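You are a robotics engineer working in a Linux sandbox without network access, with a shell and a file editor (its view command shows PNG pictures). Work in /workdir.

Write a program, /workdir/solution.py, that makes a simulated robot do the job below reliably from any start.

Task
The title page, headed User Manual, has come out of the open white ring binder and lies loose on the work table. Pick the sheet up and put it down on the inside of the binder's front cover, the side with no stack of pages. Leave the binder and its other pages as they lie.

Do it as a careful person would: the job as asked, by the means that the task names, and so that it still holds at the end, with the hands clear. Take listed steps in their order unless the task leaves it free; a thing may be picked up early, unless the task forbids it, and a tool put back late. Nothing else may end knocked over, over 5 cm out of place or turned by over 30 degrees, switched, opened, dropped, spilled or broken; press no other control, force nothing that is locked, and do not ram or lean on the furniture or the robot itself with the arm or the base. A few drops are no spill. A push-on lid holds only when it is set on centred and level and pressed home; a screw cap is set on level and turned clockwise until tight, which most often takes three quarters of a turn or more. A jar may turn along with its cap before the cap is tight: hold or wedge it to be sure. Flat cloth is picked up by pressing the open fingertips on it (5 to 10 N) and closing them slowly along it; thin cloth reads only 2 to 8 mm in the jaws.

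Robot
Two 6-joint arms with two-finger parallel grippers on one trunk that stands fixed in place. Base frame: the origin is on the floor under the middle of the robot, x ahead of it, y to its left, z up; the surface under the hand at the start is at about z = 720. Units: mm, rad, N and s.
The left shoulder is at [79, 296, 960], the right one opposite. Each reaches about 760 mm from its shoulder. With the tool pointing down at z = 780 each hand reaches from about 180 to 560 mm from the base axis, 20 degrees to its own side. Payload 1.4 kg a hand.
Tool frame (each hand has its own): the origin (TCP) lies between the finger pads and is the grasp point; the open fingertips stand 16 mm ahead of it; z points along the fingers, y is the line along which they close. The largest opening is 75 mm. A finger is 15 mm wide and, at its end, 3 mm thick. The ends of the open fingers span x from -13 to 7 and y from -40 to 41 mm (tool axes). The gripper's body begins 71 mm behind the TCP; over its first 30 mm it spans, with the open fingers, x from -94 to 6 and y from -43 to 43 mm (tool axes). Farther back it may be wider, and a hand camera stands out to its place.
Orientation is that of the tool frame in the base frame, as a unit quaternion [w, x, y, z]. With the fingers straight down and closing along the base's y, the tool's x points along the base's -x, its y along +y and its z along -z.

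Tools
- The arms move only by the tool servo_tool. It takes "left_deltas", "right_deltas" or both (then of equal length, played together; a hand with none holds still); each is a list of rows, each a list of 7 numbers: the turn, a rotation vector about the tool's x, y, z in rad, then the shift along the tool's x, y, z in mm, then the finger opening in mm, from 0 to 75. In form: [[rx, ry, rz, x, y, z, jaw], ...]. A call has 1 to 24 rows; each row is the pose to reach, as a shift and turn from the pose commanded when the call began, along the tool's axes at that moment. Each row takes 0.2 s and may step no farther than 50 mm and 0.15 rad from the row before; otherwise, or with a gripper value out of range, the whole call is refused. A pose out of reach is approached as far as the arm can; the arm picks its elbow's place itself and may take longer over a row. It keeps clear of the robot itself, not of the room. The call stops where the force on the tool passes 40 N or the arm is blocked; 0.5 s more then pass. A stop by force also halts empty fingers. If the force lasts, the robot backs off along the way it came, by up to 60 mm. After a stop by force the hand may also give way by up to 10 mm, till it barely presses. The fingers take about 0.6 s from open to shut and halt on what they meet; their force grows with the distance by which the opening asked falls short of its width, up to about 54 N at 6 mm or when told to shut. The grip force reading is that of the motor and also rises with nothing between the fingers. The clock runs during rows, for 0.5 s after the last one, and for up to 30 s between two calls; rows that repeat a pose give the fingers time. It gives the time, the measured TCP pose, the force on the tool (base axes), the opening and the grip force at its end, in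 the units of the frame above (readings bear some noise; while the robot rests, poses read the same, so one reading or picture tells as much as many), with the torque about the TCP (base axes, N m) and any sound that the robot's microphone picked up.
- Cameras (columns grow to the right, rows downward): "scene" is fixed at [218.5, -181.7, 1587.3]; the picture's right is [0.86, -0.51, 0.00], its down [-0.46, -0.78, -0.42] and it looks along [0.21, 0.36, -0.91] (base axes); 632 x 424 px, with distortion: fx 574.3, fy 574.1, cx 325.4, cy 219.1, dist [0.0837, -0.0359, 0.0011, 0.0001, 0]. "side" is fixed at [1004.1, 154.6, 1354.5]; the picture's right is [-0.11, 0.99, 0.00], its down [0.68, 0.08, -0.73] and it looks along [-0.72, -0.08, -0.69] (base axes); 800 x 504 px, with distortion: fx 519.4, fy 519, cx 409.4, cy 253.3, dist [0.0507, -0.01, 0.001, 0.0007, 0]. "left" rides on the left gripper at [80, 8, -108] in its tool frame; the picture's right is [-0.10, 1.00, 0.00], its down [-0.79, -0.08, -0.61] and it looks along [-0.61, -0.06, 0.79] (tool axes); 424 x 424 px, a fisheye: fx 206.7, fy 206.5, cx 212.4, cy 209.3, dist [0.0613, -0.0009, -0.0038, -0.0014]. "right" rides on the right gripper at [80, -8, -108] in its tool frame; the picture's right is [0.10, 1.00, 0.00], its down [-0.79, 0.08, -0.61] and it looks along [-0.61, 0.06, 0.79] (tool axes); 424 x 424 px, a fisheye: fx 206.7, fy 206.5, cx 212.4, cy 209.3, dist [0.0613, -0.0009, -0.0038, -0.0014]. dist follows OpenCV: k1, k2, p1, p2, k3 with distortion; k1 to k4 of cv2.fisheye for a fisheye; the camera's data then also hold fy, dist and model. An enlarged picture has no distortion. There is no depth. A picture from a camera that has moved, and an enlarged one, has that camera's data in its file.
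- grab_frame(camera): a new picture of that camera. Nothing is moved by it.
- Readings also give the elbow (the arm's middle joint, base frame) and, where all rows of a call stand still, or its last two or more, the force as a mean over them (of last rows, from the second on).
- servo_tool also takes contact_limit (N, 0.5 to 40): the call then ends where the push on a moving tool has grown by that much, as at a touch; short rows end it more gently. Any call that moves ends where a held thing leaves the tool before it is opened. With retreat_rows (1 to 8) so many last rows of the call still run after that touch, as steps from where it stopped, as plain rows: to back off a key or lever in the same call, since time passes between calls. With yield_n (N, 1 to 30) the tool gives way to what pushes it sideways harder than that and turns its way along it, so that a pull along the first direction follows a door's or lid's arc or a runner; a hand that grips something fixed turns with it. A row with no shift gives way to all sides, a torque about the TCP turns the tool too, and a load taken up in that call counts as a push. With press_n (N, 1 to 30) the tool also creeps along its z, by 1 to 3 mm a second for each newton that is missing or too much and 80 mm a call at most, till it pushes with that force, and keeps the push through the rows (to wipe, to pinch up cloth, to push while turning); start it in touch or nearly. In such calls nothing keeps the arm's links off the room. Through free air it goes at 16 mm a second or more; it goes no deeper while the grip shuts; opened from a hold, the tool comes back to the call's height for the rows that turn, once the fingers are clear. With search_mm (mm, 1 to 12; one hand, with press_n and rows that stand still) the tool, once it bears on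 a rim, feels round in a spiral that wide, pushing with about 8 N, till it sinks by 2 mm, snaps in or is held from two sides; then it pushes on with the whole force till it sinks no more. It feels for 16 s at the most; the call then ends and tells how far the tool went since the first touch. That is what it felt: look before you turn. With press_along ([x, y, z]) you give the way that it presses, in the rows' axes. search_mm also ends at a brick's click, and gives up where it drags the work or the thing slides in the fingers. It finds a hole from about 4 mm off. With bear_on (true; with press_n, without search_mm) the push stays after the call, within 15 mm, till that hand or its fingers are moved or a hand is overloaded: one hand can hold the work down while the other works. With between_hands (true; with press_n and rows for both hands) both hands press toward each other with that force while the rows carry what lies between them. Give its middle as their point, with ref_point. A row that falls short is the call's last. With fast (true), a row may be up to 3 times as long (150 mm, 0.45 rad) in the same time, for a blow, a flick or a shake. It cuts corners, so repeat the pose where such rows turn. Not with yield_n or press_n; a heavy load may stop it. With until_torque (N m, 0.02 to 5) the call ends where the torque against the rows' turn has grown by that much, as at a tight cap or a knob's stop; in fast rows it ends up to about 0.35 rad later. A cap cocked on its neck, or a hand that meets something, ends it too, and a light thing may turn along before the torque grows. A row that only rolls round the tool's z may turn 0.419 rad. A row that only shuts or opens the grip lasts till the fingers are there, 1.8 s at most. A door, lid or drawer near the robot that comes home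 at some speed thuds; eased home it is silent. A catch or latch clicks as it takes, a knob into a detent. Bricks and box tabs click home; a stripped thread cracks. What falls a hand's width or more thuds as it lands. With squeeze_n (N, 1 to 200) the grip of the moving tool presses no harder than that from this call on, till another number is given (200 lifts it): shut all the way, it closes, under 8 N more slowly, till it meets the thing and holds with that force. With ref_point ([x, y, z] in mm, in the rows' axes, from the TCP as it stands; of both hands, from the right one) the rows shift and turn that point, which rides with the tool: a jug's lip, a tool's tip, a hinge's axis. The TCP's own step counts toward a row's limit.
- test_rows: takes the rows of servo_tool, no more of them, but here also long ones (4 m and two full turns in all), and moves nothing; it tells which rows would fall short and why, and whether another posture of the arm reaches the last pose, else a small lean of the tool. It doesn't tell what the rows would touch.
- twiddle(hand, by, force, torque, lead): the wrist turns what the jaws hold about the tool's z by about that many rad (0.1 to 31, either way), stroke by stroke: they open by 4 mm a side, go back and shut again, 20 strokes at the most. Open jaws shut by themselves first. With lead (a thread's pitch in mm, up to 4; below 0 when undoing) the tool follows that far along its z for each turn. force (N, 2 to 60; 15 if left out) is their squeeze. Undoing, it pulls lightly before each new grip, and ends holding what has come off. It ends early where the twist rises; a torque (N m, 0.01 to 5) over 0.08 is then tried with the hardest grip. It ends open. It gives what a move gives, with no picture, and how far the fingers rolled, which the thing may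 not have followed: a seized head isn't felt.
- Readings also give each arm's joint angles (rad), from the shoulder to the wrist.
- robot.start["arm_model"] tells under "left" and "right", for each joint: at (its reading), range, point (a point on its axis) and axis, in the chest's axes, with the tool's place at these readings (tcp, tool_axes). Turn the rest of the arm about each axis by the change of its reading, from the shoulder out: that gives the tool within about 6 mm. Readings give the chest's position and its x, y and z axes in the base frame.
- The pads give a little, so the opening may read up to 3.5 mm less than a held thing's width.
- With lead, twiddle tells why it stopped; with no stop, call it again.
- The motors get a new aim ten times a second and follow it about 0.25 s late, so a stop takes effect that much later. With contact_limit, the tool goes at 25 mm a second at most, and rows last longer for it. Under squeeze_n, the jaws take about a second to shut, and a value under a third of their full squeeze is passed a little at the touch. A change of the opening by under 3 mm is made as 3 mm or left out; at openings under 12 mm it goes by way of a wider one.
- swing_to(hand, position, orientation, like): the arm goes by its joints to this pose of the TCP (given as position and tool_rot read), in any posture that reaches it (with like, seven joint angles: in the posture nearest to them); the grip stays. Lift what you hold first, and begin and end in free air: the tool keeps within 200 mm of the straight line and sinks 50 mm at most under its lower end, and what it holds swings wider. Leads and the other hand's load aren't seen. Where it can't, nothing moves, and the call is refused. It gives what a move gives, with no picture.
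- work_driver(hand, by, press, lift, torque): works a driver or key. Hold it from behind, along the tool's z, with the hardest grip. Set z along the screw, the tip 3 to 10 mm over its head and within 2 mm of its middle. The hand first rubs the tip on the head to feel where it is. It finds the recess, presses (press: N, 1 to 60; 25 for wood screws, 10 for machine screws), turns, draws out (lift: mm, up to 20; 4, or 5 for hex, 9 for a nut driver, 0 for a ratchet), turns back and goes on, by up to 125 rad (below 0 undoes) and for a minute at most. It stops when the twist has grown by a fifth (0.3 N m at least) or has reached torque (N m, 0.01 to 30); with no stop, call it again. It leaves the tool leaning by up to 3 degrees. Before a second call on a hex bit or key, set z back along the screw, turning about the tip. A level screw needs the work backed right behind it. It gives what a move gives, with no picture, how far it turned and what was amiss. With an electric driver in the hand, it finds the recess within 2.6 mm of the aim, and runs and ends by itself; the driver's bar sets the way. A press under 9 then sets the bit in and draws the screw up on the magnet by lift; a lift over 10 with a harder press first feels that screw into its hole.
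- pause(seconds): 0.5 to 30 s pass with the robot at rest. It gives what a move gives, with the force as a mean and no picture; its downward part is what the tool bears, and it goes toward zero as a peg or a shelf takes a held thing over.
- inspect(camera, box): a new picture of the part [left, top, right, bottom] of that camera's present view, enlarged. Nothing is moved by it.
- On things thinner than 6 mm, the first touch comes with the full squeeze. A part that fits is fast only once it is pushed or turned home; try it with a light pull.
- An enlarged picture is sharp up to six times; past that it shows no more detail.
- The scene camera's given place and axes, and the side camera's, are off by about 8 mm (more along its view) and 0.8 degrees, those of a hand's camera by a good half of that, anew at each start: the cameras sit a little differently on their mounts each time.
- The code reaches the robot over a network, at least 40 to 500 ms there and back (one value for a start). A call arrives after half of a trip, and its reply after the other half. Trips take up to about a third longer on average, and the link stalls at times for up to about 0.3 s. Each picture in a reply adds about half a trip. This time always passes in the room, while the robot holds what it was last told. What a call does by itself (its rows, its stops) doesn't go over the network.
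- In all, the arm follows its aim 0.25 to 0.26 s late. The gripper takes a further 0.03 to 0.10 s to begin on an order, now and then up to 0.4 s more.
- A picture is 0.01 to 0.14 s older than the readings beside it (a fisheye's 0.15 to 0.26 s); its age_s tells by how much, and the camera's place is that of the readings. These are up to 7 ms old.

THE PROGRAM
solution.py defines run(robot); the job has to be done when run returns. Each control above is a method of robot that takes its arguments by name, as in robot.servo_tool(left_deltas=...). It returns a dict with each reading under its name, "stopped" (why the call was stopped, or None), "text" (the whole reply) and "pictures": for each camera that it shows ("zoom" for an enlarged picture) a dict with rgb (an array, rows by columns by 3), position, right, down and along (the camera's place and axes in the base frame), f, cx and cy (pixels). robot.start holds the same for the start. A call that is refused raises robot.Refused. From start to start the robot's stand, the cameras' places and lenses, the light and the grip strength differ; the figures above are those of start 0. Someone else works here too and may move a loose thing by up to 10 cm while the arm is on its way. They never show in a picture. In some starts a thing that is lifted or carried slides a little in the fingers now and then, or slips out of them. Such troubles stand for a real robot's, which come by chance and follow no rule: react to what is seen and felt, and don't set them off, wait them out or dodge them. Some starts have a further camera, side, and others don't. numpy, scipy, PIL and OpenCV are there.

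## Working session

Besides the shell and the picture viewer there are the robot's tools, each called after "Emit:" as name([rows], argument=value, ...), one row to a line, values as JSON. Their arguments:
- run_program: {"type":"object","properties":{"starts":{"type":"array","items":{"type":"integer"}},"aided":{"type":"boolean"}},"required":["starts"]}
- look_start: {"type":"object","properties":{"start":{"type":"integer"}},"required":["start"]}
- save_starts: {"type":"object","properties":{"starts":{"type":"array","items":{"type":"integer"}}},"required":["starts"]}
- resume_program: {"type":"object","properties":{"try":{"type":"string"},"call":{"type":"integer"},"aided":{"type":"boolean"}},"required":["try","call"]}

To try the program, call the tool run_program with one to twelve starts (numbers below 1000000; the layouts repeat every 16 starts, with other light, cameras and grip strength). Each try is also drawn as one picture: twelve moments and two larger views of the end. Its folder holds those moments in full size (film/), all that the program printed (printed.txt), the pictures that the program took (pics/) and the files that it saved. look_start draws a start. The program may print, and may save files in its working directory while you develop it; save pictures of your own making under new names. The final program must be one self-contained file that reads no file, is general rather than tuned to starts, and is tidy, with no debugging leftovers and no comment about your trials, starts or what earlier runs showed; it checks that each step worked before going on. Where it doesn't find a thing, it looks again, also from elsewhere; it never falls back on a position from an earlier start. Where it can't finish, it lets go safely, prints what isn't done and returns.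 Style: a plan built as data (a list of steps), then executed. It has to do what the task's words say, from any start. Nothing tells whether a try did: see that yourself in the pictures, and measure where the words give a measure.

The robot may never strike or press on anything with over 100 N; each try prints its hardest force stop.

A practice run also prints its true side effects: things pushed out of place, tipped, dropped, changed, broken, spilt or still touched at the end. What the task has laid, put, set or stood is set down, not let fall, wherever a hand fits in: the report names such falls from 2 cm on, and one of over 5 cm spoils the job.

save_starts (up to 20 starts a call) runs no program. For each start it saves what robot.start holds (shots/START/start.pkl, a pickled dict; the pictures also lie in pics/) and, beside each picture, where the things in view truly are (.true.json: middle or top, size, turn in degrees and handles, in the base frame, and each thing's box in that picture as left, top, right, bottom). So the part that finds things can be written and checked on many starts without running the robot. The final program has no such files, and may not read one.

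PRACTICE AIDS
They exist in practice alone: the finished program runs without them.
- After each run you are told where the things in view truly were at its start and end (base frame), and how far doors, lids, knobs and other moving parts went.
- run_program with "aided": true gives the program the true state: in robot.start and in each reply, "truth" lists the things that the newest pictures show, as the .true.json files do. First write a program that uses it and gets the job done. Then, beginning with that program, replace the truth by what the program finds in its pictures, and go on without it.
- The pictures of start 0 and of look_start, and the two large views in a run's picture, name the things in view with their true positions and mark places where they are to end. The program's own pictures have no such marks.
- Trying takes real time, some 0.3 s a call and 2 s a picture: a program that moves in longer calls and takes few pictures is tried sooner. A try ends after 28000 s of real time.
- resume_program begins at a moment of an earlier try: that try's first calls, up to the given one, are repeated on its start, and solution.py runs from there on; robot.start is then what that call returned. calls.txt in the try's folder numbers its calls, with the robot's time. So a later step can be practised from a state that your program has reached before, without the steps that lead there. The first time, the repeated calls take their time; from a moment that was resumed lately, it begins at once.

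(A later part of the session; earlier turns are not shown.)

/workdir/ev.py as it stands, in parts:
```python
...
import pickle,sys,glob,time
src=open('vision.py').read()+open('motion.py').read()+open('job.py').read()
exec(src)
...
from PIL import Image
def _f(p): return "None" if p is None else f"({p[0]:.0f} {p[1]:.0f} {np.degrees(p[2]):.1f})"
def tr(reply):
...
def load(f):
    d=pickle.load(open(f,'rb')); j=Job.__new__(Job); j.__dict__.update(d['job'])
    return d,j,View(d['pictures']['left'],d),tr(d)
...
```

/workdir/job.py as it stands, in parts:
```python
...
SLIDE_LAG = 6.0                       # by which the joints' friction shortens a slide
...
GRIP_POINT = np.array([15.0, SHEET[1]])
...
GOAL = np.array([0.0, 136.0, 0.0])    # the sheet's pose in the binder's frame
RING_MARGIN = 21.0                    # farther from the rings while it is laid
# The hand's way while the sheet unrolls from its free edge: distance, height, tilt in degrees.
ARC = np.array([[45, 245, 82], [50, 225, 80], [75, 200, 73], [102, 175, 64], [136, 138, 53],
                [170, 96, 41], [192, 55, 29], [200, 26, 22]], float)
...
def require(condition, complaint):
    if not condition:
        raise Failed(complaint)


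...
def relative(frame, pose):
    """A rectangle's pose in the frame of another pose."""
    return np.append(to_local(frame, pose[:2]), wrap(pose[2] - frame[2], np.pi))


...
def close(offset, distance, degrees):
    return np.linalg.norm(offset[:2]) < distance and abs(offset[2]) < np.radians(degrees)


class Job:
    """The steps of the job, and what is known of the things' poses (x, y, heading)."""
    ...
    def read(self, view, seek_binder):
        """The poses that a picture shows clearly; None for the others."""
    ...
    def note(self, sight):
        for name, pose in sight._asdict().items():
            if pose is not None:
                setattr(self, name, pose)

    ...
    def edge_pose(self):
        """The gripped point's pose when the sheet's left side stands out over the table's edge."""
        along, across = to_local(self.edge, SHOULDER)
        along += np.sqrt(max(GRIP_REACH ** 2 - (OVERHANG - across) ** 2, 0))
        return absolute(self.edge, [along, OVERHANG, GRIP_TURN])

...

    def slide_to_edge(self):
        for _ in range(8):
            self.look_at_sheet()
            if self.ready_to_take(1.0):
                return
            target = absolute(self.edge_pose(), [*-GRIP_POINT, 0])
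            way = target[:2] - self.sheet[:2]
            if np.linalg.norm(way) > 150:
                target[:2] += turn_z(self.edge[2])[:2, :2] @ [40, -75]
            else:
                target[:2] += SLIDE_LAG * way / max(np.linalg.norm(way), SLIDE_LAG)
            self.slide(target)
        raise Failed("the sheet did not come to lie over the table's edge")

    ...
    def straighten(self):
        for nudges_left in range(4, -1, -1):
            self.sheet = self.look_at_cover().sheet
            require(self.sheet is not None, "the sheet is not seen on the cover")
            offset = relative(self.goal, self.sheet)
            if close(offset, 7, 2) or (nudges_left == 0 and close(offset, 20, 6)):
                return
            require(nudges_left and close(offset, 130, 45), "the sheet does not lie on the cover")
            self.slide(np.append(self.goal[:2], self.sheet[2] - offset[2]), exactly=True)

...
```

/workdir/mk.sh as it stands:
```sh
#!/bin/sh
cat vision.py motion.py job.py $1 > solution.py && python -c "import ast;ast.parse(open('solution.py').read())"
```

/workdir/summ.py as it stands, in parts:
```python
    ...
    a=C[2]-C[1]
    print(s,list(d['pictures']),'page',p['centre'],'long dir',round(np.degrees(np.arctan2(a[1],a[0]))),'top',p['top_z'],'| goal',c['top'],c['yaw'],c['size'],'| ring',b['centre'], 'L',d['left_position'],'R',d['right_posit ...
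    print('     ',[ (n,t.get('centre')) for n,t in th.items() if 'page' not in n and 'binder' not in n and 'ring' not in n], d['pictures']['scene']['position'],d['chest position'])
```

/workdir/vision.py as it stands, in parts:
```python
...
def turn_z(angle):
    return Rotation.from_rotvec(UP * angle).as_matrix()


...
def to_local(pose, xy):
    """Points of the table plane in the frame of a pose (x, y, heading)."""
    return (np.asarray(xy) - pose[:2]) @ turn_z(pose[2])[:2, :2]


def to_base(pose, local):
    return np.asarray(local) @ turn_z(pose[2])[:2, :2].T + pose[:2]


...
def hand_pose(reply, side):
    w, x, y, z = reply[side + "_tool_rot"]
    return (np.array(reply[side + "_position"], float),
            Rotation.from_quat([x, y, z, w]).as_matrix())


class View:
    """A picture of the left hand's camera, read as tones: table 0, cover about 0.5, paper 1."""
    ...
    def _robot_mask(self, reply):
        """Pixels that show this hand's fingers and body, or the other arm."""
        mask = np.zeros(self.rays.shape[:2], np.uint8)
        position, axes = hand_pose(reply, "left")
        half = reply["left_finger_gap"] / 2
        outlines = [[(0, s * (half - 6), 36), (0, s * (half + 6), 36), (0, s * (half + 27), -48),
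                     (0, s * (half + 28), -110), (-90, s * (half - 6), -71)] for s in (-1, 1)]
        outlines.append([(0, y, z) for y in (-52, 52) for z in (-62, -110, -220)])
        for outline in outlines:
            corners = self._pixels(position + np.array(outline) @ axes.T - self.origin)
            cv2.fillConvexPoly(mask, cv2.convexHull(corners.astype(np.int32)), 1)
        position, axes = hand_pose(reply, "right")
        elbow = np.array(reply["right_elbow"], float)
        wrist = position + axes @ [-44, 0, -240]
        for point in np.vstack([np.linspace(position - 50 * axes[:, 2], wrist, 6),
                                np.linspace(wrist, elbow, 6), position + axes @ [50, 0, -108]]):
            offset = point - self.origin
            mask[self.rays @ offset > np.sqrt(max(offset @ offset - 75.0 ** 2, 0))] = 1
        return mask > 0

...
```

```bash
cd /workdir && cut -c1-235 runs/022_start101/log.txt | sed 's/ open=1.0//; s/\.0\b//g' | awk 'NR>8' | cut -c1-215
```

```text
  view_toward t=19.4 aim=[494, 193, 950] off=[-3, 3, 2] F=[-12, 4, -3] gap=0 S=(652 160 6) z=[720, 720, 720, 720] top=721   
  view_toward t=20.3 aim=[494, 193, 950] off=[-2, 3, 3] F=[-6, 0, -2] gap=0 S=(652 160 6) z=[720, 720, 720, 720] top=721   
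LOOK 3 look_at_sheet B=(292 1 4.5) S=(645 162 4.7) rel=(364 133 0.2) E=(868 519 -2.3) [[0.47, 0.99], [0.83, 1]] err [-1.6, -0.1] -6.9 | dB (-8 7 -1.1) dS (-7 2 -1.3) truerel (366 131 0.4)
  slide t=24.3 aim=[607, 168, 835] off=[1, 1, 7] F=[7, -2, 1] gap=0 S=(652 160 6) z=[720, 720, 720, 720] top=721   
LOOK 4 slide B=(298 2 -7.5) S=(645 163 5.7) rel=(324 205 13.2) E=None [[0.06, 1], [0.78, 0.99]] err [-1.5, 0.9] -4.6 | dB (-2 8 -13.1) dS (-6 3 -0.3) truerel (366 131 0.4)
  press t=28.9 aim=[606, 168, 760] off=[3, -1, 9] F=[4, -1, 0] gap=0 S=(652 160 6) z=[720, 720, 720, 720] top=721   
  press t=31 aim=[604, 169, 721] off=[7, -2, 18] F=[-1, 0, 3] gap=0 S=(656 159 6) z=[720, 720, 720, 720] top=721   
  press t=31.9 aim=[604, 169, 716] off=[9, -3, 22] F=[-0, -0, 5] gap=0 S=(658 159 6.1) z=[720, 720, 720, 720] top=721   
  slide t=39.3 aim=[541, 389, 716] off=[29, -9, 21] F=[7, -1, 4] gap=0 S=(616 396 38.5) z=[720, 720, 720, 718] top=721   
  slide t=40.1 aim=[541, 389, 716] off=[29, -9, 21] F=[4, -0, 4] gap=0 S=(616 396 38.5) z=[720, 720, 720, 718] top=721   
  slide t=42.6 aim=[541, 389, 760] off=[-1, -4, -7] F=[1, -0, -2] gap=0 S=(590 401 38.3) z=[720, 720, 720, 717] top=721   
  rise t=44.3 aim=[541, 389, 820] off=[-3, -2, -8] F=[-0, -0, -3] gap=0 S=(590 401 38.3) z=[720, 720, 720, 717] top=721   
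  view_toward t=45.9 aim=[474, 386, 950] off=[1, 0, 3] F=[-13, -3, -4] gap=0 S=(590 401 38.3) z=[720, 720, 720, 717] top=721   
  view_toward t=46.8 aim=[474, 386, 950] off=[0, 1, 3] F=[-6, -1, -3] gap=0 S=(590 401 38.3) z=[720, 720, 720, 717] top=721   
LOOK 5 look_at_sheet B=(284 -0 4.4) S=(579 403 37.2) rel=(325 379 32.8) E=(651 526 -2.7) [[0.35, 1], [0.83, 0.99]] err [-1.3, -0.5] -5.9 | dB  dS (-10 2 -1.1) truerel 
  slide t=50.5 aim=[574, 393, 836] off=[-3, 1, 4] F=[-11, -2, -1] gap=0 S=(590 401 38.3) z=[720, 720, 720, 717] top=721   
LOOK 6 slide B=(284 -0 4.4) S=(581 399 37.3) rel=(326 376 32.9) E=(629 524 -2.1) [[0, 0], [0.75, 0.99]] err [-1.6, -0.8] -5.4 | dB  dS (-9 -2 -1) truerel 
  press t=55 aim=[578, 392, 761] off=[3, 2, 7] F=[6, 2, 0] gap=0 S=(590 401 38.3) z=[720, 720, 720, 717] top=721   
  press t=57.1 aim=[571, 391, 724] off=[4, 2, 14] F=[-2, 0, 5] gap=0 S=(590 401 38.3) z=[720, 720, 720, 717] top=721   
  slide t=60.1 aim=[530, 475, 724] off=[17, -4, 14] F=[5, -1, 3] gap=0 S=(562 475 44.9) z=[720, 720, 721, 675] top=722   
  slide t=61 aim=[530, 475, 724] off=[17, -4, 14] F=[6, 1, 3] gap=0 S=(562 475 44.9) z=[720, 720, 721, 677] top=722   
  slide t=63.2 aim=[530, 475, 761] off=[-2, -5, -9] F=[-0, -0, -2] gap=0 S=(548 476 45.6) z=[720, 720, 721, 674] top=722   
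  rise t=64.7 aim=[530, 475, 820] off=[-0, -4, -9] F=[3, 1, -2] gap=0 S=(548 476 45.6) z=[720, 720, 721, 674] top=722   
  view_toward t=66.1 aim=[449, 453, 950] off=[0, -1, -9] F=[8, 3, 1] gap=0 S=(548 476 45.6) z=[720, 720, 721, 674] top=722   
  view_toward t=67 aim=[449, 453, 950] off=[0, -1, -10] F=[2, 0, -1] gap=0 S=(548 476 45.6) z=[720, 720, 721, 674] top=722   
LOOK 7 look_at_sheet B=(282 0 4.1) S=(540 478 44.8) rel=(291 458 40.8) E=(350 537 -2.3) [[0.28, 1], [0.82, 0.93]] err [-1, -1.2] -7 | dB  dS (-8 2 -0.7) truerel 
LOOK 7 look_at_sheet B=(282 0 4.1) S=(540 478 44.8) rel=(291 458 40.8) E=(350 537 -2.3) [[0.28, 1], [0.82, 0.93]] err [-1, -1.2] -7 | dB  dS (-8 2 -0.7) truerel 
  view_toward t=73.7 aim=[302, 123, 950] off=[-2, 1, 2] F=[-4, 4, -3] gap=0 S=(548 476 45.6) z=[720, 720, 721, 674] top=722   
  view_toward t=74.6 aim=[302, 123, 950] off=[-2, 1, 2] F=[-2, 2, -1] gap=0 S=(548 476 45.6) z=[720, 720, 721, 674] top=722   
LOOK 8 look_at_cover B=(292 -4 4.1) S=(546 477 45) rel=(288 461 40.9) E=None [[0.73, 0.99], [0.42, 1]] err [-1.8, 0.8] -11.6 | dB (-8 2 -1.5) dS (-2 1 -0.6) truerel (294 455 40)
  view_toward t=79.8 aim=[452, 445, 950] off=[-2, -1, -1] F=[-11, -5, -4] gap=0 S=(548 476 45.6) z=[720, 720, 721, 674] top=722   
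  view_toward t=80.7 aim=[452, 445, 950] off=[-2, -0, -1] F=[-7, -3, -1] gap=0 S=(548 476 45.6) z=[720, 720, 721, 674] top=722   
LOOK 9 look_at_sheet B=(284 -1 4.2) S=(541 477 45) rel=(291 458 40.7) E=(354 536 -2.4) [[0.28, 0.99], [0.84, 0.93]] err [-1.3, -1.3] -7 | dB  dS (-8 2 -0.6) truerel 
LOOK 9 look_at_sheet B=(284 -1 4.2) S=(541 477 45) rel=(291 458 40.8) E=(354 536 -2.4) [[0.28, 0.99], [0.83, 0.93]] err [-1.3, -1.3] -7.2 | dB  dS (-8 1 -0.6) truerel 
  take t=89.9 aim=[432, 579, 834] off=[2, 2, 5] F=[-2, -5, 4] gap=74.5 S=(548 476 45.6) z=[720, 720, 721, 674] top=722   
  take t=91.7 aim=[432, 579, 724] off=[0, 2, 3] F=[-2, -4, 3] gap=74.5 S=(548 476 45.6) z=[720, 720, 721, 674] top=722   
  settle t=92.6 aim=[432, 578, 721] off=[2, 3, 5] F=[0, 2, -0] gap=74.5 S=(548 476 45.6) z=[720, 720, 721, 674] top=722   
  settle t=93.4 aim=[430, 576, 719] off=[1, 3, 4] F=[1, 3, -2] gap=74.5 S=(548 476 45.6) z=[720, 720, 721, 674] top=722   
  take t=95.3 aim=[483, 551, 719] off=[2, 4, 8] F=[-0, 1, 2] gap=74.5 S=(548 476 45.6) z=[720, 720, 721, 674] top=722   
  settle t=96.1 aim=[483, 550, 716] off=[-1, 3, 7] F=[-1, 0, 2] gap=74.5 S=(548 476 45.6) z=[720, 720, 721, 674] top=722   
  take t=98.4 aim=[483, 550, 742] off=[-1, 0, -5] F=[3, 3, -3] gap=1.6 S=(552 478 45.7) z=[734, 720, 720, 736] top=740   
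  take t=99.5 aim=[483, 550, 742] off=[-1, 0, -5] F=[2, 3, -3] gap=1.6 S=(552 478 45.6) z=[734, 720, 720, 736] top=740   
  lift t=103.7 aim=[451, 449, 975] off=[1, -0, -6] F=[1, 1, -1] gap=1.6 S=(445 455 40.1) z=[967, 752, 756, 968] top=970 open=0.16   
  carry t=107.8 aim=[330, 93, 965] off=[0, -1, 4] F=[1, 0, 3] gap=1.6 S=(326 88 2.9) z=[967, 752, 757, 971] top=971 open=0.12   
  lay t=113.1 aim=[319, 249, 742] off=[2, 1, -1] F=[1, 0, 0] gap=1.6 S=(332 148 6.3) z=[736, 723, 721, 743] top=746   
  settle t=114 aim=[317, 247, 747] off=[-1, 1, -5] F=[2, 0, -5] gap=1.6 S=(328 146 6.6) z=[740, 723, 721, 740] top=746   
  settle t=114.8 aim=[320, 247, 751] off=[-0, 1, -5] F=[0, 1, -5] gap=1.6 S=(330 148 6.5) z=[741, 723, 721, 747] top=751   
  let_go t=116.5 aim=[320, 247, 751] off=[-1, 0, -4] F=[-0, -0, -2] gap=15.6 S=(330 148 6.7) z=[738, 723, 721, 741] top=745   
  let_go t=118.5 aim=[320, 307, 759] off=[1, 1, 5] F=[-1, -1, 1] gap=15.6 S=(330 149 7.1) z=[723, 723, 721, 721] top=724   
  let_go t=120 aim=[329, 323, 836] off=[-1, 1, -4] F=[0, -2, -2] gap=15.6 S=(330 149 7.1) z=[723, 723, 721, 721] top=724   
  view_toward t=123.1 aim=[303, 124, 950] off=[-1, 3, 1] F=[-4, 3, -2] gap=0 S=(330 149 7.1) z=[723, 723, 721, 721] top=724   
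  view_toward t=123.9 aim=[303, 124, 950] off=[-1, 3, 1] F=[-2, 2, -1] gap=0 S=(330 149 7.1) z=[723, 723, 721, 721] top=724   
LOOK 10 look_at_cover B=(294 -4 3.9) S=(326 154 5.9) rel=(43 155 1.9) E=None [[0.69, 0.98], [0.92, 0.99]] err [-1.7, 0.5] -9.5 | dB (-6 2 -1.7) dS (-4 4 -1.2) truerel (45 152 1.5)
  slide t=128.4 aim=[374, 154, 839] off=[0, -3, 4] F=[2, -2, 2] gap=0 S=(330 149 7.1) z=[723, 723, 721, 721] top=724   
LOOK 11 slide B=(294 -3 4.2) S=(323 155 6.2) rel=(41 155 2) E=None [[0.48, 0.94], [0.66, 0.96]] err [-1.9, -0.1] -6.6 | dB (-6 3 -1.4) dS (-6 6 -0.9) truerel (45 152 1.5)
  press t=132.5 aim=[374, 156, 764] off=[2, -1, 5] F=[0, -1, 2] gap=0 S=(330 149 7.1) z=[723, 723, 721, 721] top=724   
  press t=134.1 aim=[372, 155, 734] off=[3, -0, 6] F=[-2, 0, 6] gap=0 S=(330 149 7.1) z=[723, 723, 721, 721] top=724   
  press t=135 aim=[372, 155, 729] off=[3, -0, 11] F=[-2, 1, 8] gap=0 S=(330 149 7.1) z=[723, 723, 721, 721] top=724   
  press t=135.8 aim=[372, 155, 733] off=[3, -0, 8] F=[-4, 1, 6] gap=0 S=(330 149 7.1) z=[723, 723, 721, 721] top=724   
  slide t=137.7 aim=[331, 132, 733] off=[18, -1, 8] F=[4, 0, 5] gap=0 S=(312 136 5.8) z=[723, 723, 723, 722] top=724   
  slide t=138.5 aim=[331, 132, 733] off=[18, -1, 8] F=[3, -1, 4] gap=0 S=(312 136 5.8) z=[723, 723, 723, 722] top=724   
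  trim t=139.7 aim=[323, 133, 733] off=[20, -5, 8] F=[4, 1, 5] gap=0 S=(307 134 5.4) z=[723, 723, 723, 722] top=724   
  trim t=140.9 aim=[315, 136, 733] off=[21, -7, 8] F=[4, -2, 4] gap=0 S=(301 134 4.9) z=[723, 723, 723, 722] top=724   
  trim t=142.1 aim=[312, 139, 733] off=[20, -8, 8] F=[4, -2, 3] gap=0 S=(298 136 4.6) z=[723, 723, 723, 722] top=724   
  trim t=143 aim=[331, 132, 733] off=[4, -1, 8] F=[-3, 3, 5] gap=0 S=(298 136 4.6) z=[723, 723, 723, 722] top=724   
  slide t=145 aim=[331, 132, 764] off=[-3, 4, -4] F=[0, -1, -2] gap=0 S=(298 136 4.6) z=[723, 723, 723, 722] top=724   
  rise t=146.5 aim=[335, 132, 820] off=[-2, 2, -5] F=[-1, -0, -3] gap=0 S=(298 136 4.6) z=[723, 723, 723, 722] top=724   
  view_toward t=147.9 aim=[303, 125, 950] off=[-4, 2, -6] F=[-0, -0, -3] gap=0 S=(298 136 4.6) z=[723, 723, 723, 722] top=724   
  view_toward t=148.8 aim=[303, 125, 950] off=[-4, 2, -6] F=[-0, 0, -2] gap=0 S=(298 136 4.6) z=[723, 723, 723, 722] top=724   
LOOK 12 look_at_cover B=(288 -10 5.3) S=(293 139 2.9) rel=(19 148 -2.3) E=None [[0.67, 0.98], [0.84, 0.99]] err [-1.9, 0.4] -12 | dB (-7 1 -1.3) dS (-4 3 -1.7) truerel (19 145 -2)
  slide t=152.4 aim=[353, 144, 839] off=[-0, -2, 4] F=[1, -2, 1] gap=0 S=(298 136 4.6) z=[723, 723, 723, 722] top=724   
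LOOK 13 slide B=(290 -17 6.2) S=(292 140 3.9) rel=(19 156 -2.4) E=None [[0.62, 0.94], [0.64, 0.94]] err [-2.5, 0.2] -8.8 | dB (-5 -6 -0.4) dS (-6 4 -0.8) truerel (19 145 -2)
  press t=155.9 aim=[354, 146, 764] off=[1, -1, 2] F=[2, -2, 1] gap=0 S=(298 136 4.6) z=[723, 723, 723, 722] top=724   
  press t=157.5 aim=[352, 145, 737] off=[2, -0, 4] F=[-1, 0, 4] gap=0 S=(298 136 4.6) z=[723, 723, 723, 722] top=724   
  press t=158.4 aim=[352, 145, 732] off=[2, -0, 9] F=[-2, 2, 7] gap=0 S=(298 136 4.6) z=[723, 723, 723, 722] top=724   
  press t=159.2 aim=[352, 145, 736] off=[2, -0, 5] F=[-2, 0, 4] gap=0 S=(298 136 4.6) z=[723, 723, 723, 722] top=724   
  slide t=160.5 aim=[334, 133, 736] off=[11, 1, 5] F=[3, -0, 2] gap=0 S=(290 129 3.6) z=[723, 723, 723, 722] top=724   
  slide t=161.3 aim=[334, 133, 736] off=[11, 1, 5] F=[2, 0, 3] gap=0 S=(290 129 3.6) z=[723, 723, 723, 722] top=724   
  trim t=162.5 aim=[326, 131, 736] off=[12, -1, 5] F=[5, -1, 3] gap=0 S=(285 126 3.1) z=[723, 723, 723, 723] top=724   
  trim t=163.7 aim=[324, 134, 736] off=[14, -3, 5] F=[4, -2, 3] gap=0 S=(284 126 3.1) z=[723, 723, 723, 723] top=724   
  trim t=164.9 aim=[323, 136, 736] off=[14, -5, 5] F=[1, 0, 3] gap=0 S=(283 126 3.1) z=[723, 723, 723, 723] top=724   
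  trim t=165.7 aim=[334, 133, 736] off=[3, -1, 5] F=[-4, 2, 4] gap=0 S=(282 127 3.2) z=[723, 723, 723, 723] top=724   
  slide t=167.6 aim=[334, 133, 764] off=[-2, 1, -3] F=[1, -1, -4] gap=0 S=(281 127 3.4) z=[723, 723, 723, 723] top=724   
  rise t=169.1 aim=[335, 133, 820] off=[-2, 2, -5] F=[-1, -0, -2] gap=0 S=(281 127 3.4) z=[723, 723, 723, 723] top=724   
  view_toward t=170.6 aim=[298, 118, 950] off=[-1, 2, -2] F=[-5, 2, -4] gap=0 S=(281 127 3.4) z=[723, 723, 723, 723] top=724   
  view_toward t=171.4 aim=[298, 118, 950] off=[-1, 1, -1] F=[-1, 1, -2] gap=0 S=(281 127 3.4) z=[723, 723, 723, 723] top=724   
LOOK 14 look_at_cover B=(288 -11 6) S=(278 131 1.8) rel=(4 143 -4.1) E=None [[0.65, 0.98], [0.78, 0.99]] err [-1.8, 0.3] -12.3 | dB (-6 2 -0.6) dS (-3 4 -1.6) truerel (3 140 -3.2)
  slide t=176 aim=[338, 135, 839] off=[1, -0, 3] F=[-1, -1, 2] gap=0 S=(281 127 3.4) z=[723, 723, 723, 723] top=724   
LOOK 15 slide B=(288 -9 6.4) S=(275 132 2.8) rel=(4 142 -3.7) E=None [[0.72, 0.96], [0.62, 0.95]] err [-1.9, 0.5] -9.1 | dB (-6 4 -0.2) dS (-5 5 -0.6) truerel (3 140 -3.2)
  press t=180.3 aim=[337, 135, 764] off=[2, -0, 5] F=[0, -2, 2] gap=0 S=(281 127 3.4) z=[723, 723, 723, 723] top=724   
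  press t=182.1 aim=[336, 135, 734] off=[2, -0, 7] F=[-2, 0, 6] gap=0 S=(281 127 3.4) z=[723, 723, 723, 723] top=724   
  press t=183 aim=[336, 135, 729] off=[2, -1, 12] F=[-2, 1, 9] gap=0 S=(281 127 3.4) z=[723, 723, 723, 723] top=724   
  press t=183.8 aim=[336, 135, 732] off=[2, -0, 8] F=[-1, 1, 6] gap=0 S=(281 127 3.4) z=[723, 723, 723, 723] top=724   
  slide t=184.9 aim=[332, 132, 732] off=[6, 2, 8] F=[1, 0, 6] gap=0 S=(281 127 3.4) z=[723, 723, 723, 723] top=724   
  slide t=185.7 aim=[332, 132, 732] off=[5, 1, 8] F=[1, -0, 6] gap=0 S=(281 127 3.4) z=[723, 723, 723, 723] top=724   
  trim t=186.9 aim=[329, 131, 732] off=[8, 2, 8] F=[3, 1, 6] gap=0 S=(281 127 3.4) z=[723, 723, 723, 723] top=724   
  trim t=188.1 aim=[326, 130, 732] off=[11, 3, 8] F=[3, 1, 8] gap=0 S=(281 126 3.9) z=[723, 723, 723, 723] top=724   
  trim t=189.3 aim=[323, 129, 732] off=[14, 4, 9] F=[3, 1, 6] gap=0 S=(281 125 5.1) z=[723, 723, 723, 723] top=724   
  trim t=190.2 aim=[332, 132, 732] off=[6, 2, 8] F=[-5, 2, 5] gap=0 S=(281 125 5.1) z=[723, 723, 723, 723] top=724   
  slide t=192.2 aim=[332, 132, 764] off=[-4, 4, -6] F=[0, 1, -2] gap=0 S=(277 124 5.7) z=[723, 723, 723, 723] top=724   
  rise t=193.7 aim=[335, 132, 820] off=[-3, 3, -4] F=[1, -1, -4] gap=0 S=(277 124 5.7) z=[723, 723, 723, 723] top=724   
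  view_toward t=195.1 aim=[298, 117, 950] off=[-2, 4, -5] F=[2, -2, -0] gap=0 S=(277 124 5.7) z=[723, 723, 723, 723] top=724   
  view_toward t=196 aim=[298, 117, 950] off=[-2, 4, -5] F=[2, -1, -1] gap=0 S=(277 124 5.7) z=[723, 723, 723, 723] top=724   
LOOK 16 look_at_cover B=(288 -10 6) S=(273 129 4) rel=(0 140 -2) E=None [[0.65, 0.98], [0.77, 0.99]] err [-1.7, 0.3] -12 | dB (-6 3 -0.6) dS (-3 5 -1.7) truerel (-1 138 -0.9)
  withdraw t=200.5 aim=[330, 330, 970] off=[0, 1, 2] F=[-4, -1, -2] gap=0 S=(277 124 5.7) z=[723, 723, 723, 723] top=724   
```

```bash
cd /workdir && cat > replay.py <<'EOF'
"""Re-reads the pictures of an unaided run offline: python replay.py RUNDIR"""
import sys, json, glob, numpy as np
from PIL import Image
ns={}
exec(open('vision.py').read()+open('motion.py').read()+open('job.py').read(), ns)
globals().update({k:v for k,v in ns.items() if not k.startswith('__')})
d=sys.argv[1]
files=sorted(glob.glob(d+'/pics/*_left.json'))
j0=json.load(open(files[0]))
def cam(f):
    j=json.load(open(f)); j['rgb']=np.array(Image.open(f[:-5]+'.png').convert('RGB')); return j
A0=np.array([j0['right'],j0['down'],j0['along']])
T0=Rotation.from_quat([-0.001,1.0,0.003,0.001]).as_matrix()
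AT=A0@T0   # camera axes in tool axes
class R: start=None
job=Job.__new__(Job); job.binder=job.sheet=job.edge=None
f3=lambda p: "None" if p is None else f"({p[0]:.0f} {p[1]:.0f} {np.degrees(p[2]):.1f})"
for f in files[1:]:
    c=cam(f); A=np.array([c['right'],c['down'],c['along']])
    T=A.T@AT; u,_,vt=np.linalg.svd(T); T=u@vt
    pos=np.array(c['position'])-T@[80,8,-108]
    x,y,z,w=Rotation.from_matrix(T).as_quat()
    reply={'left_position':pos,'left_tool_rot':[w,x,y,z],'left_finger_gap':0,'right_position':[250,-420,980],'right_tool_rot':[0,0,1,0],'right_elbow':[100,-350,1220]}
    v=View(c,reply)
    s=job.read(v, job.binder is None)
    if pos[2]>900: job.note(s)
    msg=''
    if job.edge is not None and s.sheet is not None:
        wanted, point = job.edge_pose(), to_base(s.sheet, GRIP_POINT)
        along,out=to_local(job.edge,point)-to_local(job.edge,wanted[:2])
        msg=f"along {along:.0f} out {out:.0f} turn {np.degrees(s.sheet[2]-wanted[2]):.1f}"
        if s.binder is not None: msg+=" rel "+f3(relative(s.binder,s.sheet))
    print(f[-13:-10], pos.round(), 'B',f3(s.binder),'S',f3(s.sheet),'E',f3(s.edge),np.degrees(v.error[:2]).round(1),v.error[2].round(0),msg)
EOF
python replay.py runs/021_start101; python replay.py runs/021_start102
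```

```text
006 [409.  90. 952.] B (294 -1 4.5) S (648 160 4.3) E None [-1.3  0.3] -10.0 
010 [450. 327. 950.] B (287 -2 4.3) S (639 157 4.6) E (582 524 -2.5) [-1.8 -0.8] -8.0 along 180 out -291 turn -39.8 rel (364 133 0.3)
014 [495. 197. 952.] B (293 1 4.5) S (645 163 4.8) E (886 519 -2.9) [-1.6 -0.2] -7.0 along 196 out -295 turn -39.3 rel (364 133 0.3)
016 [608. 169. 840.] B None S (645 164 5.7) E None [-1.7  0.6] -3.0 along 194 out -294 turn -38.4
031 [472. 391. 953.] B (286 -1 4.3) S (571 370 -12.6) E (636 524 -2.4) [-1.8 -1.1] -7.0 along 136 out -88 turn -57.1 rel (312 349 -16.9)
034 [560. 372. 838.] B None S (572 371 -12.6) E (734 520 -2.5) [-1.7 -0.6] -6.0 along 137 out -88 turn -57.2
047 [451. 453. 946.] B None S (541 473 26.7) E (330 536 -3.3) [-1.3 -1.1] -7.0 along 26 out 14 turn -17.0
050 [534. 469. 839.] B None S (539 476 27.0) E None [ 0.  -0.5] -5.0 along 24 out 17 turn -16.7
062 [450. 447. 942.] B None S (542 471 30.9) E (340 536 -2.7) [-1.2 -1.1] -7.0 along 21 out 7 turn -13.3
065 [535. 465. 837.] B None S (537 474 31.8) E None [-0.4  0.3] -6.0 along 15 out 9 turn -12.5
077 [450. 452. 940.] B None S (547 476 34.4) E (344 537 -2.3) [-1.1 -1.2] -7.0 along 21 out 7 turn -10.2
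080 [540. 471. 839.] B None S (542 476 35.2) E None [-0.5  0.6] -5.0 along 15 out 6 turn -9.5
092 [446. 451. 944.] B None S (537 474 35.2) E (340 538 -3.1) [-0.9 -1.3] -7.0 along 9 out 5 turn -8.7
095 [529. 470. 841.] B None S (533 473 35.9) E None [-0.6  0.3] -5.0 along 4 out 3 turn -8.0
106 [454. 453. 942.] B None S (544 477 39.9) E (354 537 -1.8) [-1.1 -1.2] -7.0 along 11 out 0 turn -5.3
110 [302. 124. 949.] B (292 -4 4.2) S None E None [-1.8  0.8] -12.0 
113 [456. 443. 955.] B None S (543 477 39.9) E (352 539 -3.1) [-0.8 -0.7] -6.0 along 9 out 2 turn -4.0
145 [303. 125. 949.] B (293 -5 4.0) S (312 141 4.1) E None [-1.9  0.7] -11.0 along -139 out -326 turn -39.8 rel (30 144 0.1)
147 [362. 131. 844.] B (294 -17 5.1) S (311 140 5.0) E None [-2.7  0.6] -9.0 along -142 out -327 turn -38.9 rel (31 155 -0.2)
167 [303. 131. 947.] B (292 -5 4.5) S (283 138 2.4) E None [-1.5  0.1] -11.0 along -165 out -331 turn -41.5 rel (2 143 -2.1)
169 [340. 142. 843.] B (291 -4 5.2) S (280 138 3.3) E None [-1.9  0.4] -9.0 along -170 out -331 turn -40.6 rel (2 142 -1.9)
187 [302. 127. 947.] B (292 -5 4.6) S (281 133 3.0) E None [-1.6  0. ] -12.0 along -168 out -336 turn -40.9 rel (-0 139 -1.5)
006 [406.  85. 952.] B (345 43 4.7) S (697 208 4.8) E None [2.7 1.3] -8.0 
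010 [450. 330. 953.] B (339 53 4.3) S (692 213 4.6) E (568 586 -2.2) [1.  2.6] -5.0 along 279 out -295 turn -40.3 rel (364 133 0.2)
014 [515. 240. 952.] B (343 54 4.0) S (696 211 4.2) E (828 573 -2.1) [1.3 2.7] -7.0 along 280 out -293 turn -40.7 rel (364 132 0.2)
017 [617. 232. 837.] B None S (697 216 4.6) E (972 571 -5.3) [0.6 3.2] -7.0 along 279 out -288 turn -40.3
031 [452. 435. 952.] B (336 55 4.3) S (539 455 40.7) E (484 588 -2.4) [-0.3  3. ] -7.0 along 52 out -77 turn -3.9 rel (232 384 36.4)
034 [534. 448. 839.] B None S (540 456 40.5) E (493 589 -2.2) [-0.8  2.8] -8.0 along 52 out -76 turn -4.1
047 [420. 503. 943.] B (335 57 4.4) S (501 535 43.2) E (300 596 -1.0) [-1.   2.6] -9.0 along 9 out -6 turn -2.8 rel (202 464 38.8)
051 [337. 182. 949.] B (342 45 4.3) S (509 528 43.5) E (856 572 -2.2) [2.3 1.7] -7.0 along 12 out -8 turn -1.3 rel (202 469 39.2)
055 [424. 496. 953.] B (336 58 4.4) S (502 536 43.3) E (302 597 -1.2) [-0.7  2.4] -8.0 along 10 out -5 turn -2.5 rel (202 464 38.9)
079 [338. 184. 951.] B (345 43 4.2) S (325 196 1.2) E (725 575 -1.2) [2.  1.3] -7.0 along -96 out -315 turn -44.6 rel (-8 154 -3.0)
082 [337. 197. 839.] B (341 42 4.5) S (322 196 1.4) E (924 557 -1.4) [1.5 2.3] -8.0 along -99 out -315 turn -44.4 rel (-7 155 -3.1)
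098 [348. 172. 952.] B (346 42 4.0) S (335 182 1.9) E (786 573 -0.9) [2.2 0.7] -8.0 along -91 out -326 turn -44.3 rel (-2 140 -2.2)
101 [332. 184. 838.] B (342 42 4.3) S (330 182 2.3) E (964 556 -1.6) [1.8 2. ] -9.0 along -96 out -326 turn -43.9 rel (-1 140 -2.0)
121 [348. 169. 949.] B (345 42 4.0) S (334 181 2.0) E (862 571 -1.3) [2.2 1. ] -8.0 along -88 out -329 turn -43.7 rel (-1 139 -2.1)
123 [333. 183. 837.] B (342 42 4.2) S (331 181 2.3) E (974 556 -4.3) [1.7 2. ] -9.0 along -92 out -329 turn -43.4 rel (-1 139 -2.0)
142 [349. 171. 951.] B (345 42 4.0) S (334 181 2.0) E (815 572 -1.1) [2.2 0.9] -8.0 along -90 out -327 turn -44.0 rel (-1 139 -2.1)
144 [329. 184. 837.] B (342 43 4.2) S (330 181 2.4) E None [1.7 2.1] -9.0 along -95 out -327 turn -43.6 rel (-1 139 -1.9)
160 [348. 171. 952.] B (345 42 4.0) S (334 181 2.0) E (812 572 -1.1) [2.2 0.9] -8.0 along -91 out -327 turn -43.9 rel (-2 140 -2.1)
```

```bash
cd /workdir && cat > turns.py <<'EOF'
import sys,glob,re
for d in sorted(sum([glob.glob(f'runs/{p}_*') for p in sys.argv[1:]],[])):
    try: L=open(d+'/log.txt').read().split('\n')
    except: continue
    out=[]
    for l in L:
        if l.startswith('  take'): break
        m=re.match(r'LOOK (\d+) look_at_sheet .*? S=\((\S+) (\S+) (\S+)\)',l)
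        if m and (not out or out[-1][0]!=m[1]): out.append((m[1],m[4]))
    print(d[5:], ' '.join(a for _,a in out))
EOF
python turns.py 014 015 018 019 020 022; for s in 100 103 104 105; do python replay.py runs/021_start$s | awk '$4+0>900 || $5+0>900' | sed 's/.*\(along.*\)/\1/' | tr '\n' ';' | cut -c1-700; echo; done
```

```text
014_start0 6.4 24.8 45.8 46.4 46.8 47.8 46.6 46.7
014_start1 5.9 29.5 44.9 46.7 46.8
014_start2 5.7 40.6 44.0 44.2
014_start3 8.4 39.2 43.4 43.4
015_start10 7.2 38.1 46.9 48.5 48.6
015_start11 6.0 39.9 45.5 45.4
015_start4 7.6 21.2 46.1 46.2
015_start5 5.2 33.4 43.0 43.0
015_start6 4.7 33.9 44.2 44.2
015_start7 6.3 35.9 42.4 42.3
015_start8 4.0 34.4 38.5 38.6
015_start9 8.4 49.0 48.4 48.5
018_start13 7.3 45.4 45.5 45.7
018_start15 6.6 40.4 46.5 46.6
018_start16 6.9 22.0 44.5 44.6
019_start15 6.6 38.3 46.4 46.5
019_start19 8.0 40.2 47.3 47.3
020_start20 8.3 13.2 27.8 48.4 48.0 48.1
020_start21 4.8 9.5 36.7 42.4 42.5
020_start22 4.5 21.2 51.1 44.6 44.8
020_start23 6.5 9.2 45.4 45.2 45.3
022_start101 4.7 37.2 44.8 45.0
022_start102 4.3 40.1 41.5 41.6
006 [411.  86. 952.] B (354 -70 8.4) S (694 116 8.7) E None [1. 0.] -2.0 ;along 195 out -290 turn -40.0 rel (363 133 0.2);along 189 out -292 turn -39.8 rel (364 133 0.3);along 82 out -107 turn -22.2 rel (304 330 18.2);along 3 out -4 turn -4.4 rel (265 454 35.9);along -28 out -9 turn -4.2 rel (263 457 35.9);along 3 out -4 turn -4.6 rel (265 453 35.8);along -194 out -326 turn -38.6 rel (-3 147 1.8);along -187 out -333 turn -39.8 rel (2 136 0.4);

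006 [409.  86. 954.] B (401 -5 6.4) S (748 169 6.7) E None [-1.1 -2.4] -6.0 ;along 280 out -292 turn -40.0 rel (364 132 0.4);along 284 out -293 turn -39.6 rel (364 133 0.3);along 45 out -72 turn -2.6 rel (226 391 37.5);along -0 out -3 turn -0.3 rel (191 468 39.8);along -7 out -0 turn -0.0 rel (190 471 39.8);along -1 out -3 turn -1.0 rel (191 468 39.8);along -87 out -310 turn -38.7 rel (9 152 1.7);along -48 out -362 turn -36.5 rel (-2 140 0.7);

along 208 out -289 turn -40.5 rel (363 133 0.3);along 212 out -280 turn -40.2 rel (363 133 0.3);along 61 out -103 turn -6.0 rel (291 347 34.5);along 2 out -5 turn -1.9 rel (253 454 38.2);along 8 out -23 turn -2.0 rel (255 457 38.2);along 2 out -6 turn -2.3 rel (253 454 38.2);along -141 out -326 turn -43.5 rel (-0 162 -3.0);along -140 out -348 turn -40.6 rel (-1 138 -0.1);

006 [412.  90. 953.] B (306 -17 8.1) S (649 165 8.0) E None [1.9 1. ] 3.0 ;along 176 out -289 turn -40.0 rel (363 132 0.3);along 176 out -292 turn -39.7 rel (363 133 0.4);along 50 out -91 turn -3.3 rel (321 360 36.9);along -2 out -3 turn 0.7 rel (281 453 40.1);along -20 out -8 turn 1.1 rel (281 458 40.5);along -3 out -2 turn 1.0 rel (281 454 40.2);along -159 out -322 turn -39.5 rel (28 154 -0.0);along -177 out -339 turn -41.0 rel (4 138 -1.7);
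```

```bash
cd /workdir && python - <<'EOF'
def sub(fn, pairs):
    s=open(fn).read()
    for a,b in pairs:
        assert s.count(a)==1,(fn,a,s.count(a))
        s=s.replace(a,b)
    open(fn,'w').write(s)
sub('job.py',[
('''    def slide_to_edge(self):
        for _ in range(8):
''','''    def slide_to_edge(self):
        """Stops once before the edge if the way is long, or too short for the sheet to turn."""
        for _ in range(8):
'''),
('''            way = target[:2] - self.sheet[:2]
            if np.linalg.norm(way) > 150:
                target[:2] += turn_z(self.edge[2])[:2, :2] @ [40, -75]
            else:
                target[:2] += SLIDE_LAG * way / max(np.linalg.norm(way), SLIDE_LAG)
''','''            way, turn = (target - self.sheet)[:2], np.degrees(target[2] - self.sheet[2])
            length = np.linalg.norm(way)
            if length > 150 or (length < 45 and abs(turn) > 7):
                target[:2] += turn_z(self.edge[2])[:2, :2] @ [40, -75]
            else:
                target[:2] += SLIDE_LAG * way / max(length, SLIDE_LAG)
'''),
('''        for nudges_left in range(4, -1, -1):
''','''        """Nudges the sheet to the middle of the cover, asking a little less after each nudge."""
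        for nudges in range(MOST_NUDGES + 1):
'''),
('''            if close(offset, 7, 2) or (nudges_left == 0 and close(offset, 20, 6)):
                return
            require(nudges_left and close(offset, 130, 45), "the sheet does not lie on the cover")
''','''            if close(offset, 7 + 3 * nudges, 2 + nudges):
                return
            require(nudges < MOST_NUDGES and close(offset, 130, 45),
                    "the sheet does not lie on the cover")
'''),
('''RING_MARGIN = 21.0                    # farther from the rings while it is laid
''','''RING_MARGIN = 21.0                    # farther from the rings while it is laid
MOST_NUDGES = 4
'''),
])
EOF
cat > askew.py <<'EOF'

_slide0 = Job.slide
_ns = [0]
def _slide1(self, target, exactly=False):
    _ns[0] += 1
    if _ns[0] <= 2:
        target = target - [0, 0, np.radians(20)]
    return _slide0(self, target, exactly)
Job.slide = _slide1
EOF
cat debug.py askew.py > /tmp/x.py; ./mk.sh /tmp/x.py; awk 'length>100{print FILENAME": "FNR": "length}' job.py
```

```text
(no output)
```

Emit:
run_program(starts=[101,8], aided=true)

```text
start 101: the program ran to its end; ended at 198 s after 112 calls; force stops 0; side effects: none; picture: runs/023_start101/film.png
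truly, at the start (base frame, mm): user manual page middle [651.0, 168.0, 720.0], its own corners [[502.0, 253.0, 720.0], [524.0, 38.0, 720.0], [801.0, 67.0, 720.0], [779.0, 282.0, 720.0]], 100% lying open; open front cover of the binder top [288.0, 118.0, 723.0], turned 96.0 degrees; binder ring half middle [301.0, -17.0, 743.0], turned to -0.0 degrees (shut 0.0, open 20.0); binder ring half middle [299.0, 4.0, 743.0], turned to -0.0 degrees (shut 0.0, open 20.0); ring binder middle [300.0, -6.0, 724.0], turned 96.0 degrees; binder front cover middle [287.0, 136.0, 721.0], turned to 0.0 degrees (shut 97.0, open 0.0); important information page middle [309.0, -108.0, 727.0], its own corners [[161.0, -21.0, 732.0], [181.0, -236.0, 725.0], [459.0, -211.0, 725.0], [439.0, 4.0, 732.0]], 100% lying open; setting up page middle [311.0, -107.0, 726.0], its own corners [[162.0, -22.0, 731.0], [183.0, -237.0, 725.0], [461.0, -209.0, 725.0], [440.0, 6.0, 731.0]], 100% lying open; daily checks page middle [310.0, -107.0, 726.0], its own corners [[162.0, -21.0, 731.0], [183.0, -236.0, 724.0], [460.0, -209.0, 724.0], [440.0, 5.0, 731.0]], 100% lying open; service record page middle [309.0, -107.0, 725.0], its own corners [[162.0, -20.0, 731.0], [181.0, -235.0, 724.0], [459.0, -210.0, 724.0], [439.0, 5.0, 730.0]], 100% lying open; spare parts page middle [311.0, -107.0, 725.0], its own corners [[162.0, -22.0, 730.0], [184.0, -237.0, 724.0], [462.0, -208.0, 724.0], [440.0, 7.0, 730.0]], 100% lying open; fault log page middle [310.0, -107.0, 725.0], its own corners [[161.0, -20.0, 729.0], [181.0, -235.0, 724.0], [459.0, -210.0, 724.0], [439.0, 5.0, 729.0]], 100% lying open; ring lever middle [154.0, -21.0, 731.0], turned to -0.0 degrees (shut 0.0, open 40.0); binder back cover middle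 [314.0, -149.0, 721.0], turned to 0.0 degrees (shut 97.0, open 0.0); ring lever middle [447.0, 8.0, 731.0], turned to -0.0 degrees (shut 0.0, open 40.0); ballpoint pen middle [588.0, -205.0, 725.0], turned 41.0 degrees
truly, at the end (base frame, mm): user manual page middle [288.0, 143.0, 724.0], its own corners [[136.0, 223.0, 723.0], [165.0, 9.0, 723.0], [441.0, 46.0, 723.0], [413.0, 260.0, 723.0]], 100% lying open; open front cover of the binder top [287.0, 117.0, 723.0], turned 96.0 degrees; binder front cover middle [285.0, 135.0, 721.0], turned to 0.0 degrees (shut 97.0, open 0.0); eraser middle [450.0, -550.0, 726.0], turned 90.0 degrees; binder back cover middle [314.0, -150.0, 721.0], turned to 0.0 degrees (shut 97.0, open 0.0); binder ring half middle [299.0, 3.0, 743.0], turned to -0.0 degrees (shut 0.0, open 20.0); important information page middle [309.0, -109.0, 727.0], its own corners [[161.0, -22.0, 731.0], [181.0, -237.0, 726.0], [459.0, -211.0, 725.0], [438.0, 4.0, 731.0]], 100% lying open; setting up page middle [311.0, -108.0, 726.0], its own corners [[161.0, -24.0, 731.0], [184.0, -238.0, 725.0], [461.0, -209.0, 725.0], [439.0, 6.0, 731.0]], 100% lying open; service record page middle [309.0, -108.0, 725.0], its own corners [[161.0, -22.0, 730.0], [181.0, -237.0, 724.0], [459.0, -210.0, 724.0], [438.0, 5.0, 730.0]], 100% lying open; spare parts page middle [311.0, -108.0, 725.0], its own corners [[161.0, -24.0, 729.0], [185.0, -238.0, 724.0], [462.0, -208.0, 724.0], [439.0, 7.0, 730.0]], 100% lying open; binder ring half middle [301.0, -18.0, 743.0], turned to -0.0 degrees (shut 0.0, open 20.0); ring lever middle [446.0, 8.0, 731.0], turned to -0.0 degrees (shut 0.0, open 40.0); ring binder middle [300.0, -7.0, 724.0], turned 96.0 degrees; highlighter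 middle [605.0, -550.0, 728.0], turned 90.0 degrees
truly, parts that move: binder ring half turns from 0 (shut) to 20 (open) degrees: -0 at the start, -0 to -0 on the way, -0 at the end; binder ring half turns from 0 (shut) to 20 (open) degrees: -0 at the start, -0 to -0 on the way, -0 at the end; binder front cover turns from 97 (shut) to 0 (open) degrees: 0 at the start, 0 to 0 on the way, 0 at the end; ring lever turns from 0 (shut) to 40 (open) degrees: -0 at the start, -0 to -0 on the way, -0 at the end; binder back cover turns from 97 (shut) to 0 (open) degrees: 0 at the start, 0 to 0 on the way, 0 at the end; ring lever turns from 0 (shut) to 40 (open) degrees: -0 at the start, -0 to -0 on the way, -0 at the end; ring lever turns from 0 (shut) to 40 (open) degrees: -0 at the start, -0 to -0 on the way, -0 at the end; pen button slides from 0 (shut) to 6 (open) mm: -0 at the start, -0 to -0 on the way, -0 at the end
The title page lies on the inside of the front cover.

start 8: the program ran to its end; ended at 185 s after 100 calls; force stops 0; side effects: none; picture: runs/023_start8/film.png
truly, at the start (base frame, mm): user manual page middle [701.0, 118.0, 720.0], its own corners [[552.0, 203.0, 720.0], [574.0, -12.0, 720.0], [851.0, 17.0, 720.0], [829.0, 232.0, 720.0]], 100% lying open; open front cover of the binder top [338.0, 68.0, 723.0], turned 96.0 degrees; binder ring half middle [349.0, -46.0, 743.0], turned to -0.0 degrees (shut 0.0, open 20.0); binder ring half middle [351.0, -67.0, 743.0], turned to -0.0 degrees (shut 0.0, open 20.0); ring binder middle [350.0, -57.0, 724.0], turned 96.0 degrees; important information page middle [359.0, -158.0, 727.0], its own corners [[211.0, -71.0, 732.0], [231.0, -286.0, 725.0], [508.0, -261.0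, 725.0], [489.0, -46.0, 732.0]], 100% lying open; setting up page middle [361.0, -158.0, 726.0], its own corners [[212.0, -72.0, 731.0], [233.0, -287.0, 725.0], [511.0, -259.0, 725.0], [490.0, -44.0, 731.0]], 100% lying open; daily checks page middle [360.0, -157.0, 726.0], its own corners [[212.0, -72.0, 731.0], [233.0, -286.0, 724.0], [510.0, -259.0, 724.0], [490.0, -45.0, 731.0]], 100% lying open; ring lever middle [204.0, -71.0, 731.0], turned to -0.0 degrees (shut 0.0, open 40.0); service record page middle [359.0, -157.0, 725.0], its own corners [[211.0, -71.0, 731.0], [231.0, -285.0, 724.0], [509.0, -260.0, 724.0], [489.0, -45.0, 730.0]], 100% lying open; spare parts page middle [361.0, -157.0, 725.0], its own corners [[212.0, -72.0, 730.0], [234.0, -287.0, 724.0], [512.0, -258.0, 724.0], [490.0, -44.0, 730.0]], 100% lying open; fault log page middle [359.0, -157.0, 725.0], its own corners [[211.0, -71.0, 729.0], [231.0, -285.0, 724.0], [509.0, -260.0, 724.0], [489.0, -45.0, 729.0]], 100% lying open; binder front cover middle [337.0, 86.0, 721.0], turned to 0.0 degrees (shut 97.0, open 0.0); binder back cover middle [364.0, -199.0, 721.0], turned to 0.0 degrees (shut 97.0, open 0.0); ring lever middle [497.0, -42.0, 731.0], turned to -0.0 degrees (shut 0.0, open 40.0); ballpoint pen middle [638.0, -255.0, 725.0], turned 41.0 degrees
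truly, at the end (base frame, mm): user manual page middle [338.0, 89.0, 723.0], its own corners [[188.0, 173.0, 723.0], [212.0, -41.0, 723.0], [489.0, -10.0, 723.0], [465.0, 205.0, 723.0]], 100% lying open; open front cover of the binder top [338.0, 68.0, 723.0], turned 96.0 degrees; binder front cover middle [337.0, 86.0, 721.0], turned to 0.0 degrees (shut 97.0, open 0.0); binder back cover middle [364.0, -199.0, 721.0], turned to 0.0 degrees (shut 97.0, open 0.0); important information page middle [359.0, -158.0, 727.0], its own corners [[211.0, -71.0, 731.0], [231.0, -286.0, 726.0], [508.0, -261.0, 725.0], [489.0, -46.0, 732.0]], 100% lying open; setting up page middle [361.0, -158.0, 726.0], its own corners [[212.0, -72.0, 731.0], [233.0, -287.0, 725.0], [511.0, -259.0, 725.0], [490.0, -44.0, 732.0]], 100% lying open; service record page middle [359.0, -157.0, 725.0], its own corners [[211.0, -70.0, 731.0], [231.0, -285.0, 724.0], [509.0, -260.0, 724.0], [489.0, -45.0, 730.0]], 100% lying open; spare parts page middle [361.0, -157.0, 725.0], its own corners [[212.0, -72.0, 729.0], [234.0, -287.0, 724.0], [512.0, -258.0, 724.0], [490.0, -43.0, 730.0]], 100% lying open; eraser middle [500.0, -600.0, 726.0], turned 90.0 degrees; binder ring half middle [349.0, -46.0, 743.0], turned to -0.0 degrees (shut 0.0, open 20.0); ring lever middle [204.0, -71.0, 731.0], turned to -0.0 degrees (shut 0.0, open 40.0); binder ring half middle [351.0, -67.0, 743.0], turned to -0.0 degrees (shut 0.0, open 20.0)
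truly, parts that move: binder ring half turns from 0 (shut) to 20 (open) degrees: -0 at the start, -0 to -0 on the way, -0 at the end; binder ring half turns from 0 (shut) to 20 (open) degrees: -0 at the start, -0 to -0 on the way, -0 at the end; ring lever turns from 0 (shut) to 40 (open) degrees: -0 at the start, -0 to -0 on the way, -0 at the end; binder front cover turns from 97 (shut) to 0 (open) degrees: 0 at the start, 0 to 0 on the way, 0 at the end; binder back cover turns from 97 (shut) to 0 (open) degrees: 0 at the start, 0 to 0 on the way, 0 at the end; ring lever turns from 0 (shut) to 40 (open) degrees: -0 at the start, -0 to -0 on the way, -0 at the end; ring lever turns from 0 (shut) to 40 (open) degrees: -0 at the start, -0 to -0 on the way, -0 at the end; pen button slides from 0 (shut) to 6 (open) mm: -0 at the start, -0 to -0 on the way, -0 at the end
The title page lies on the inside of the front cover.
```

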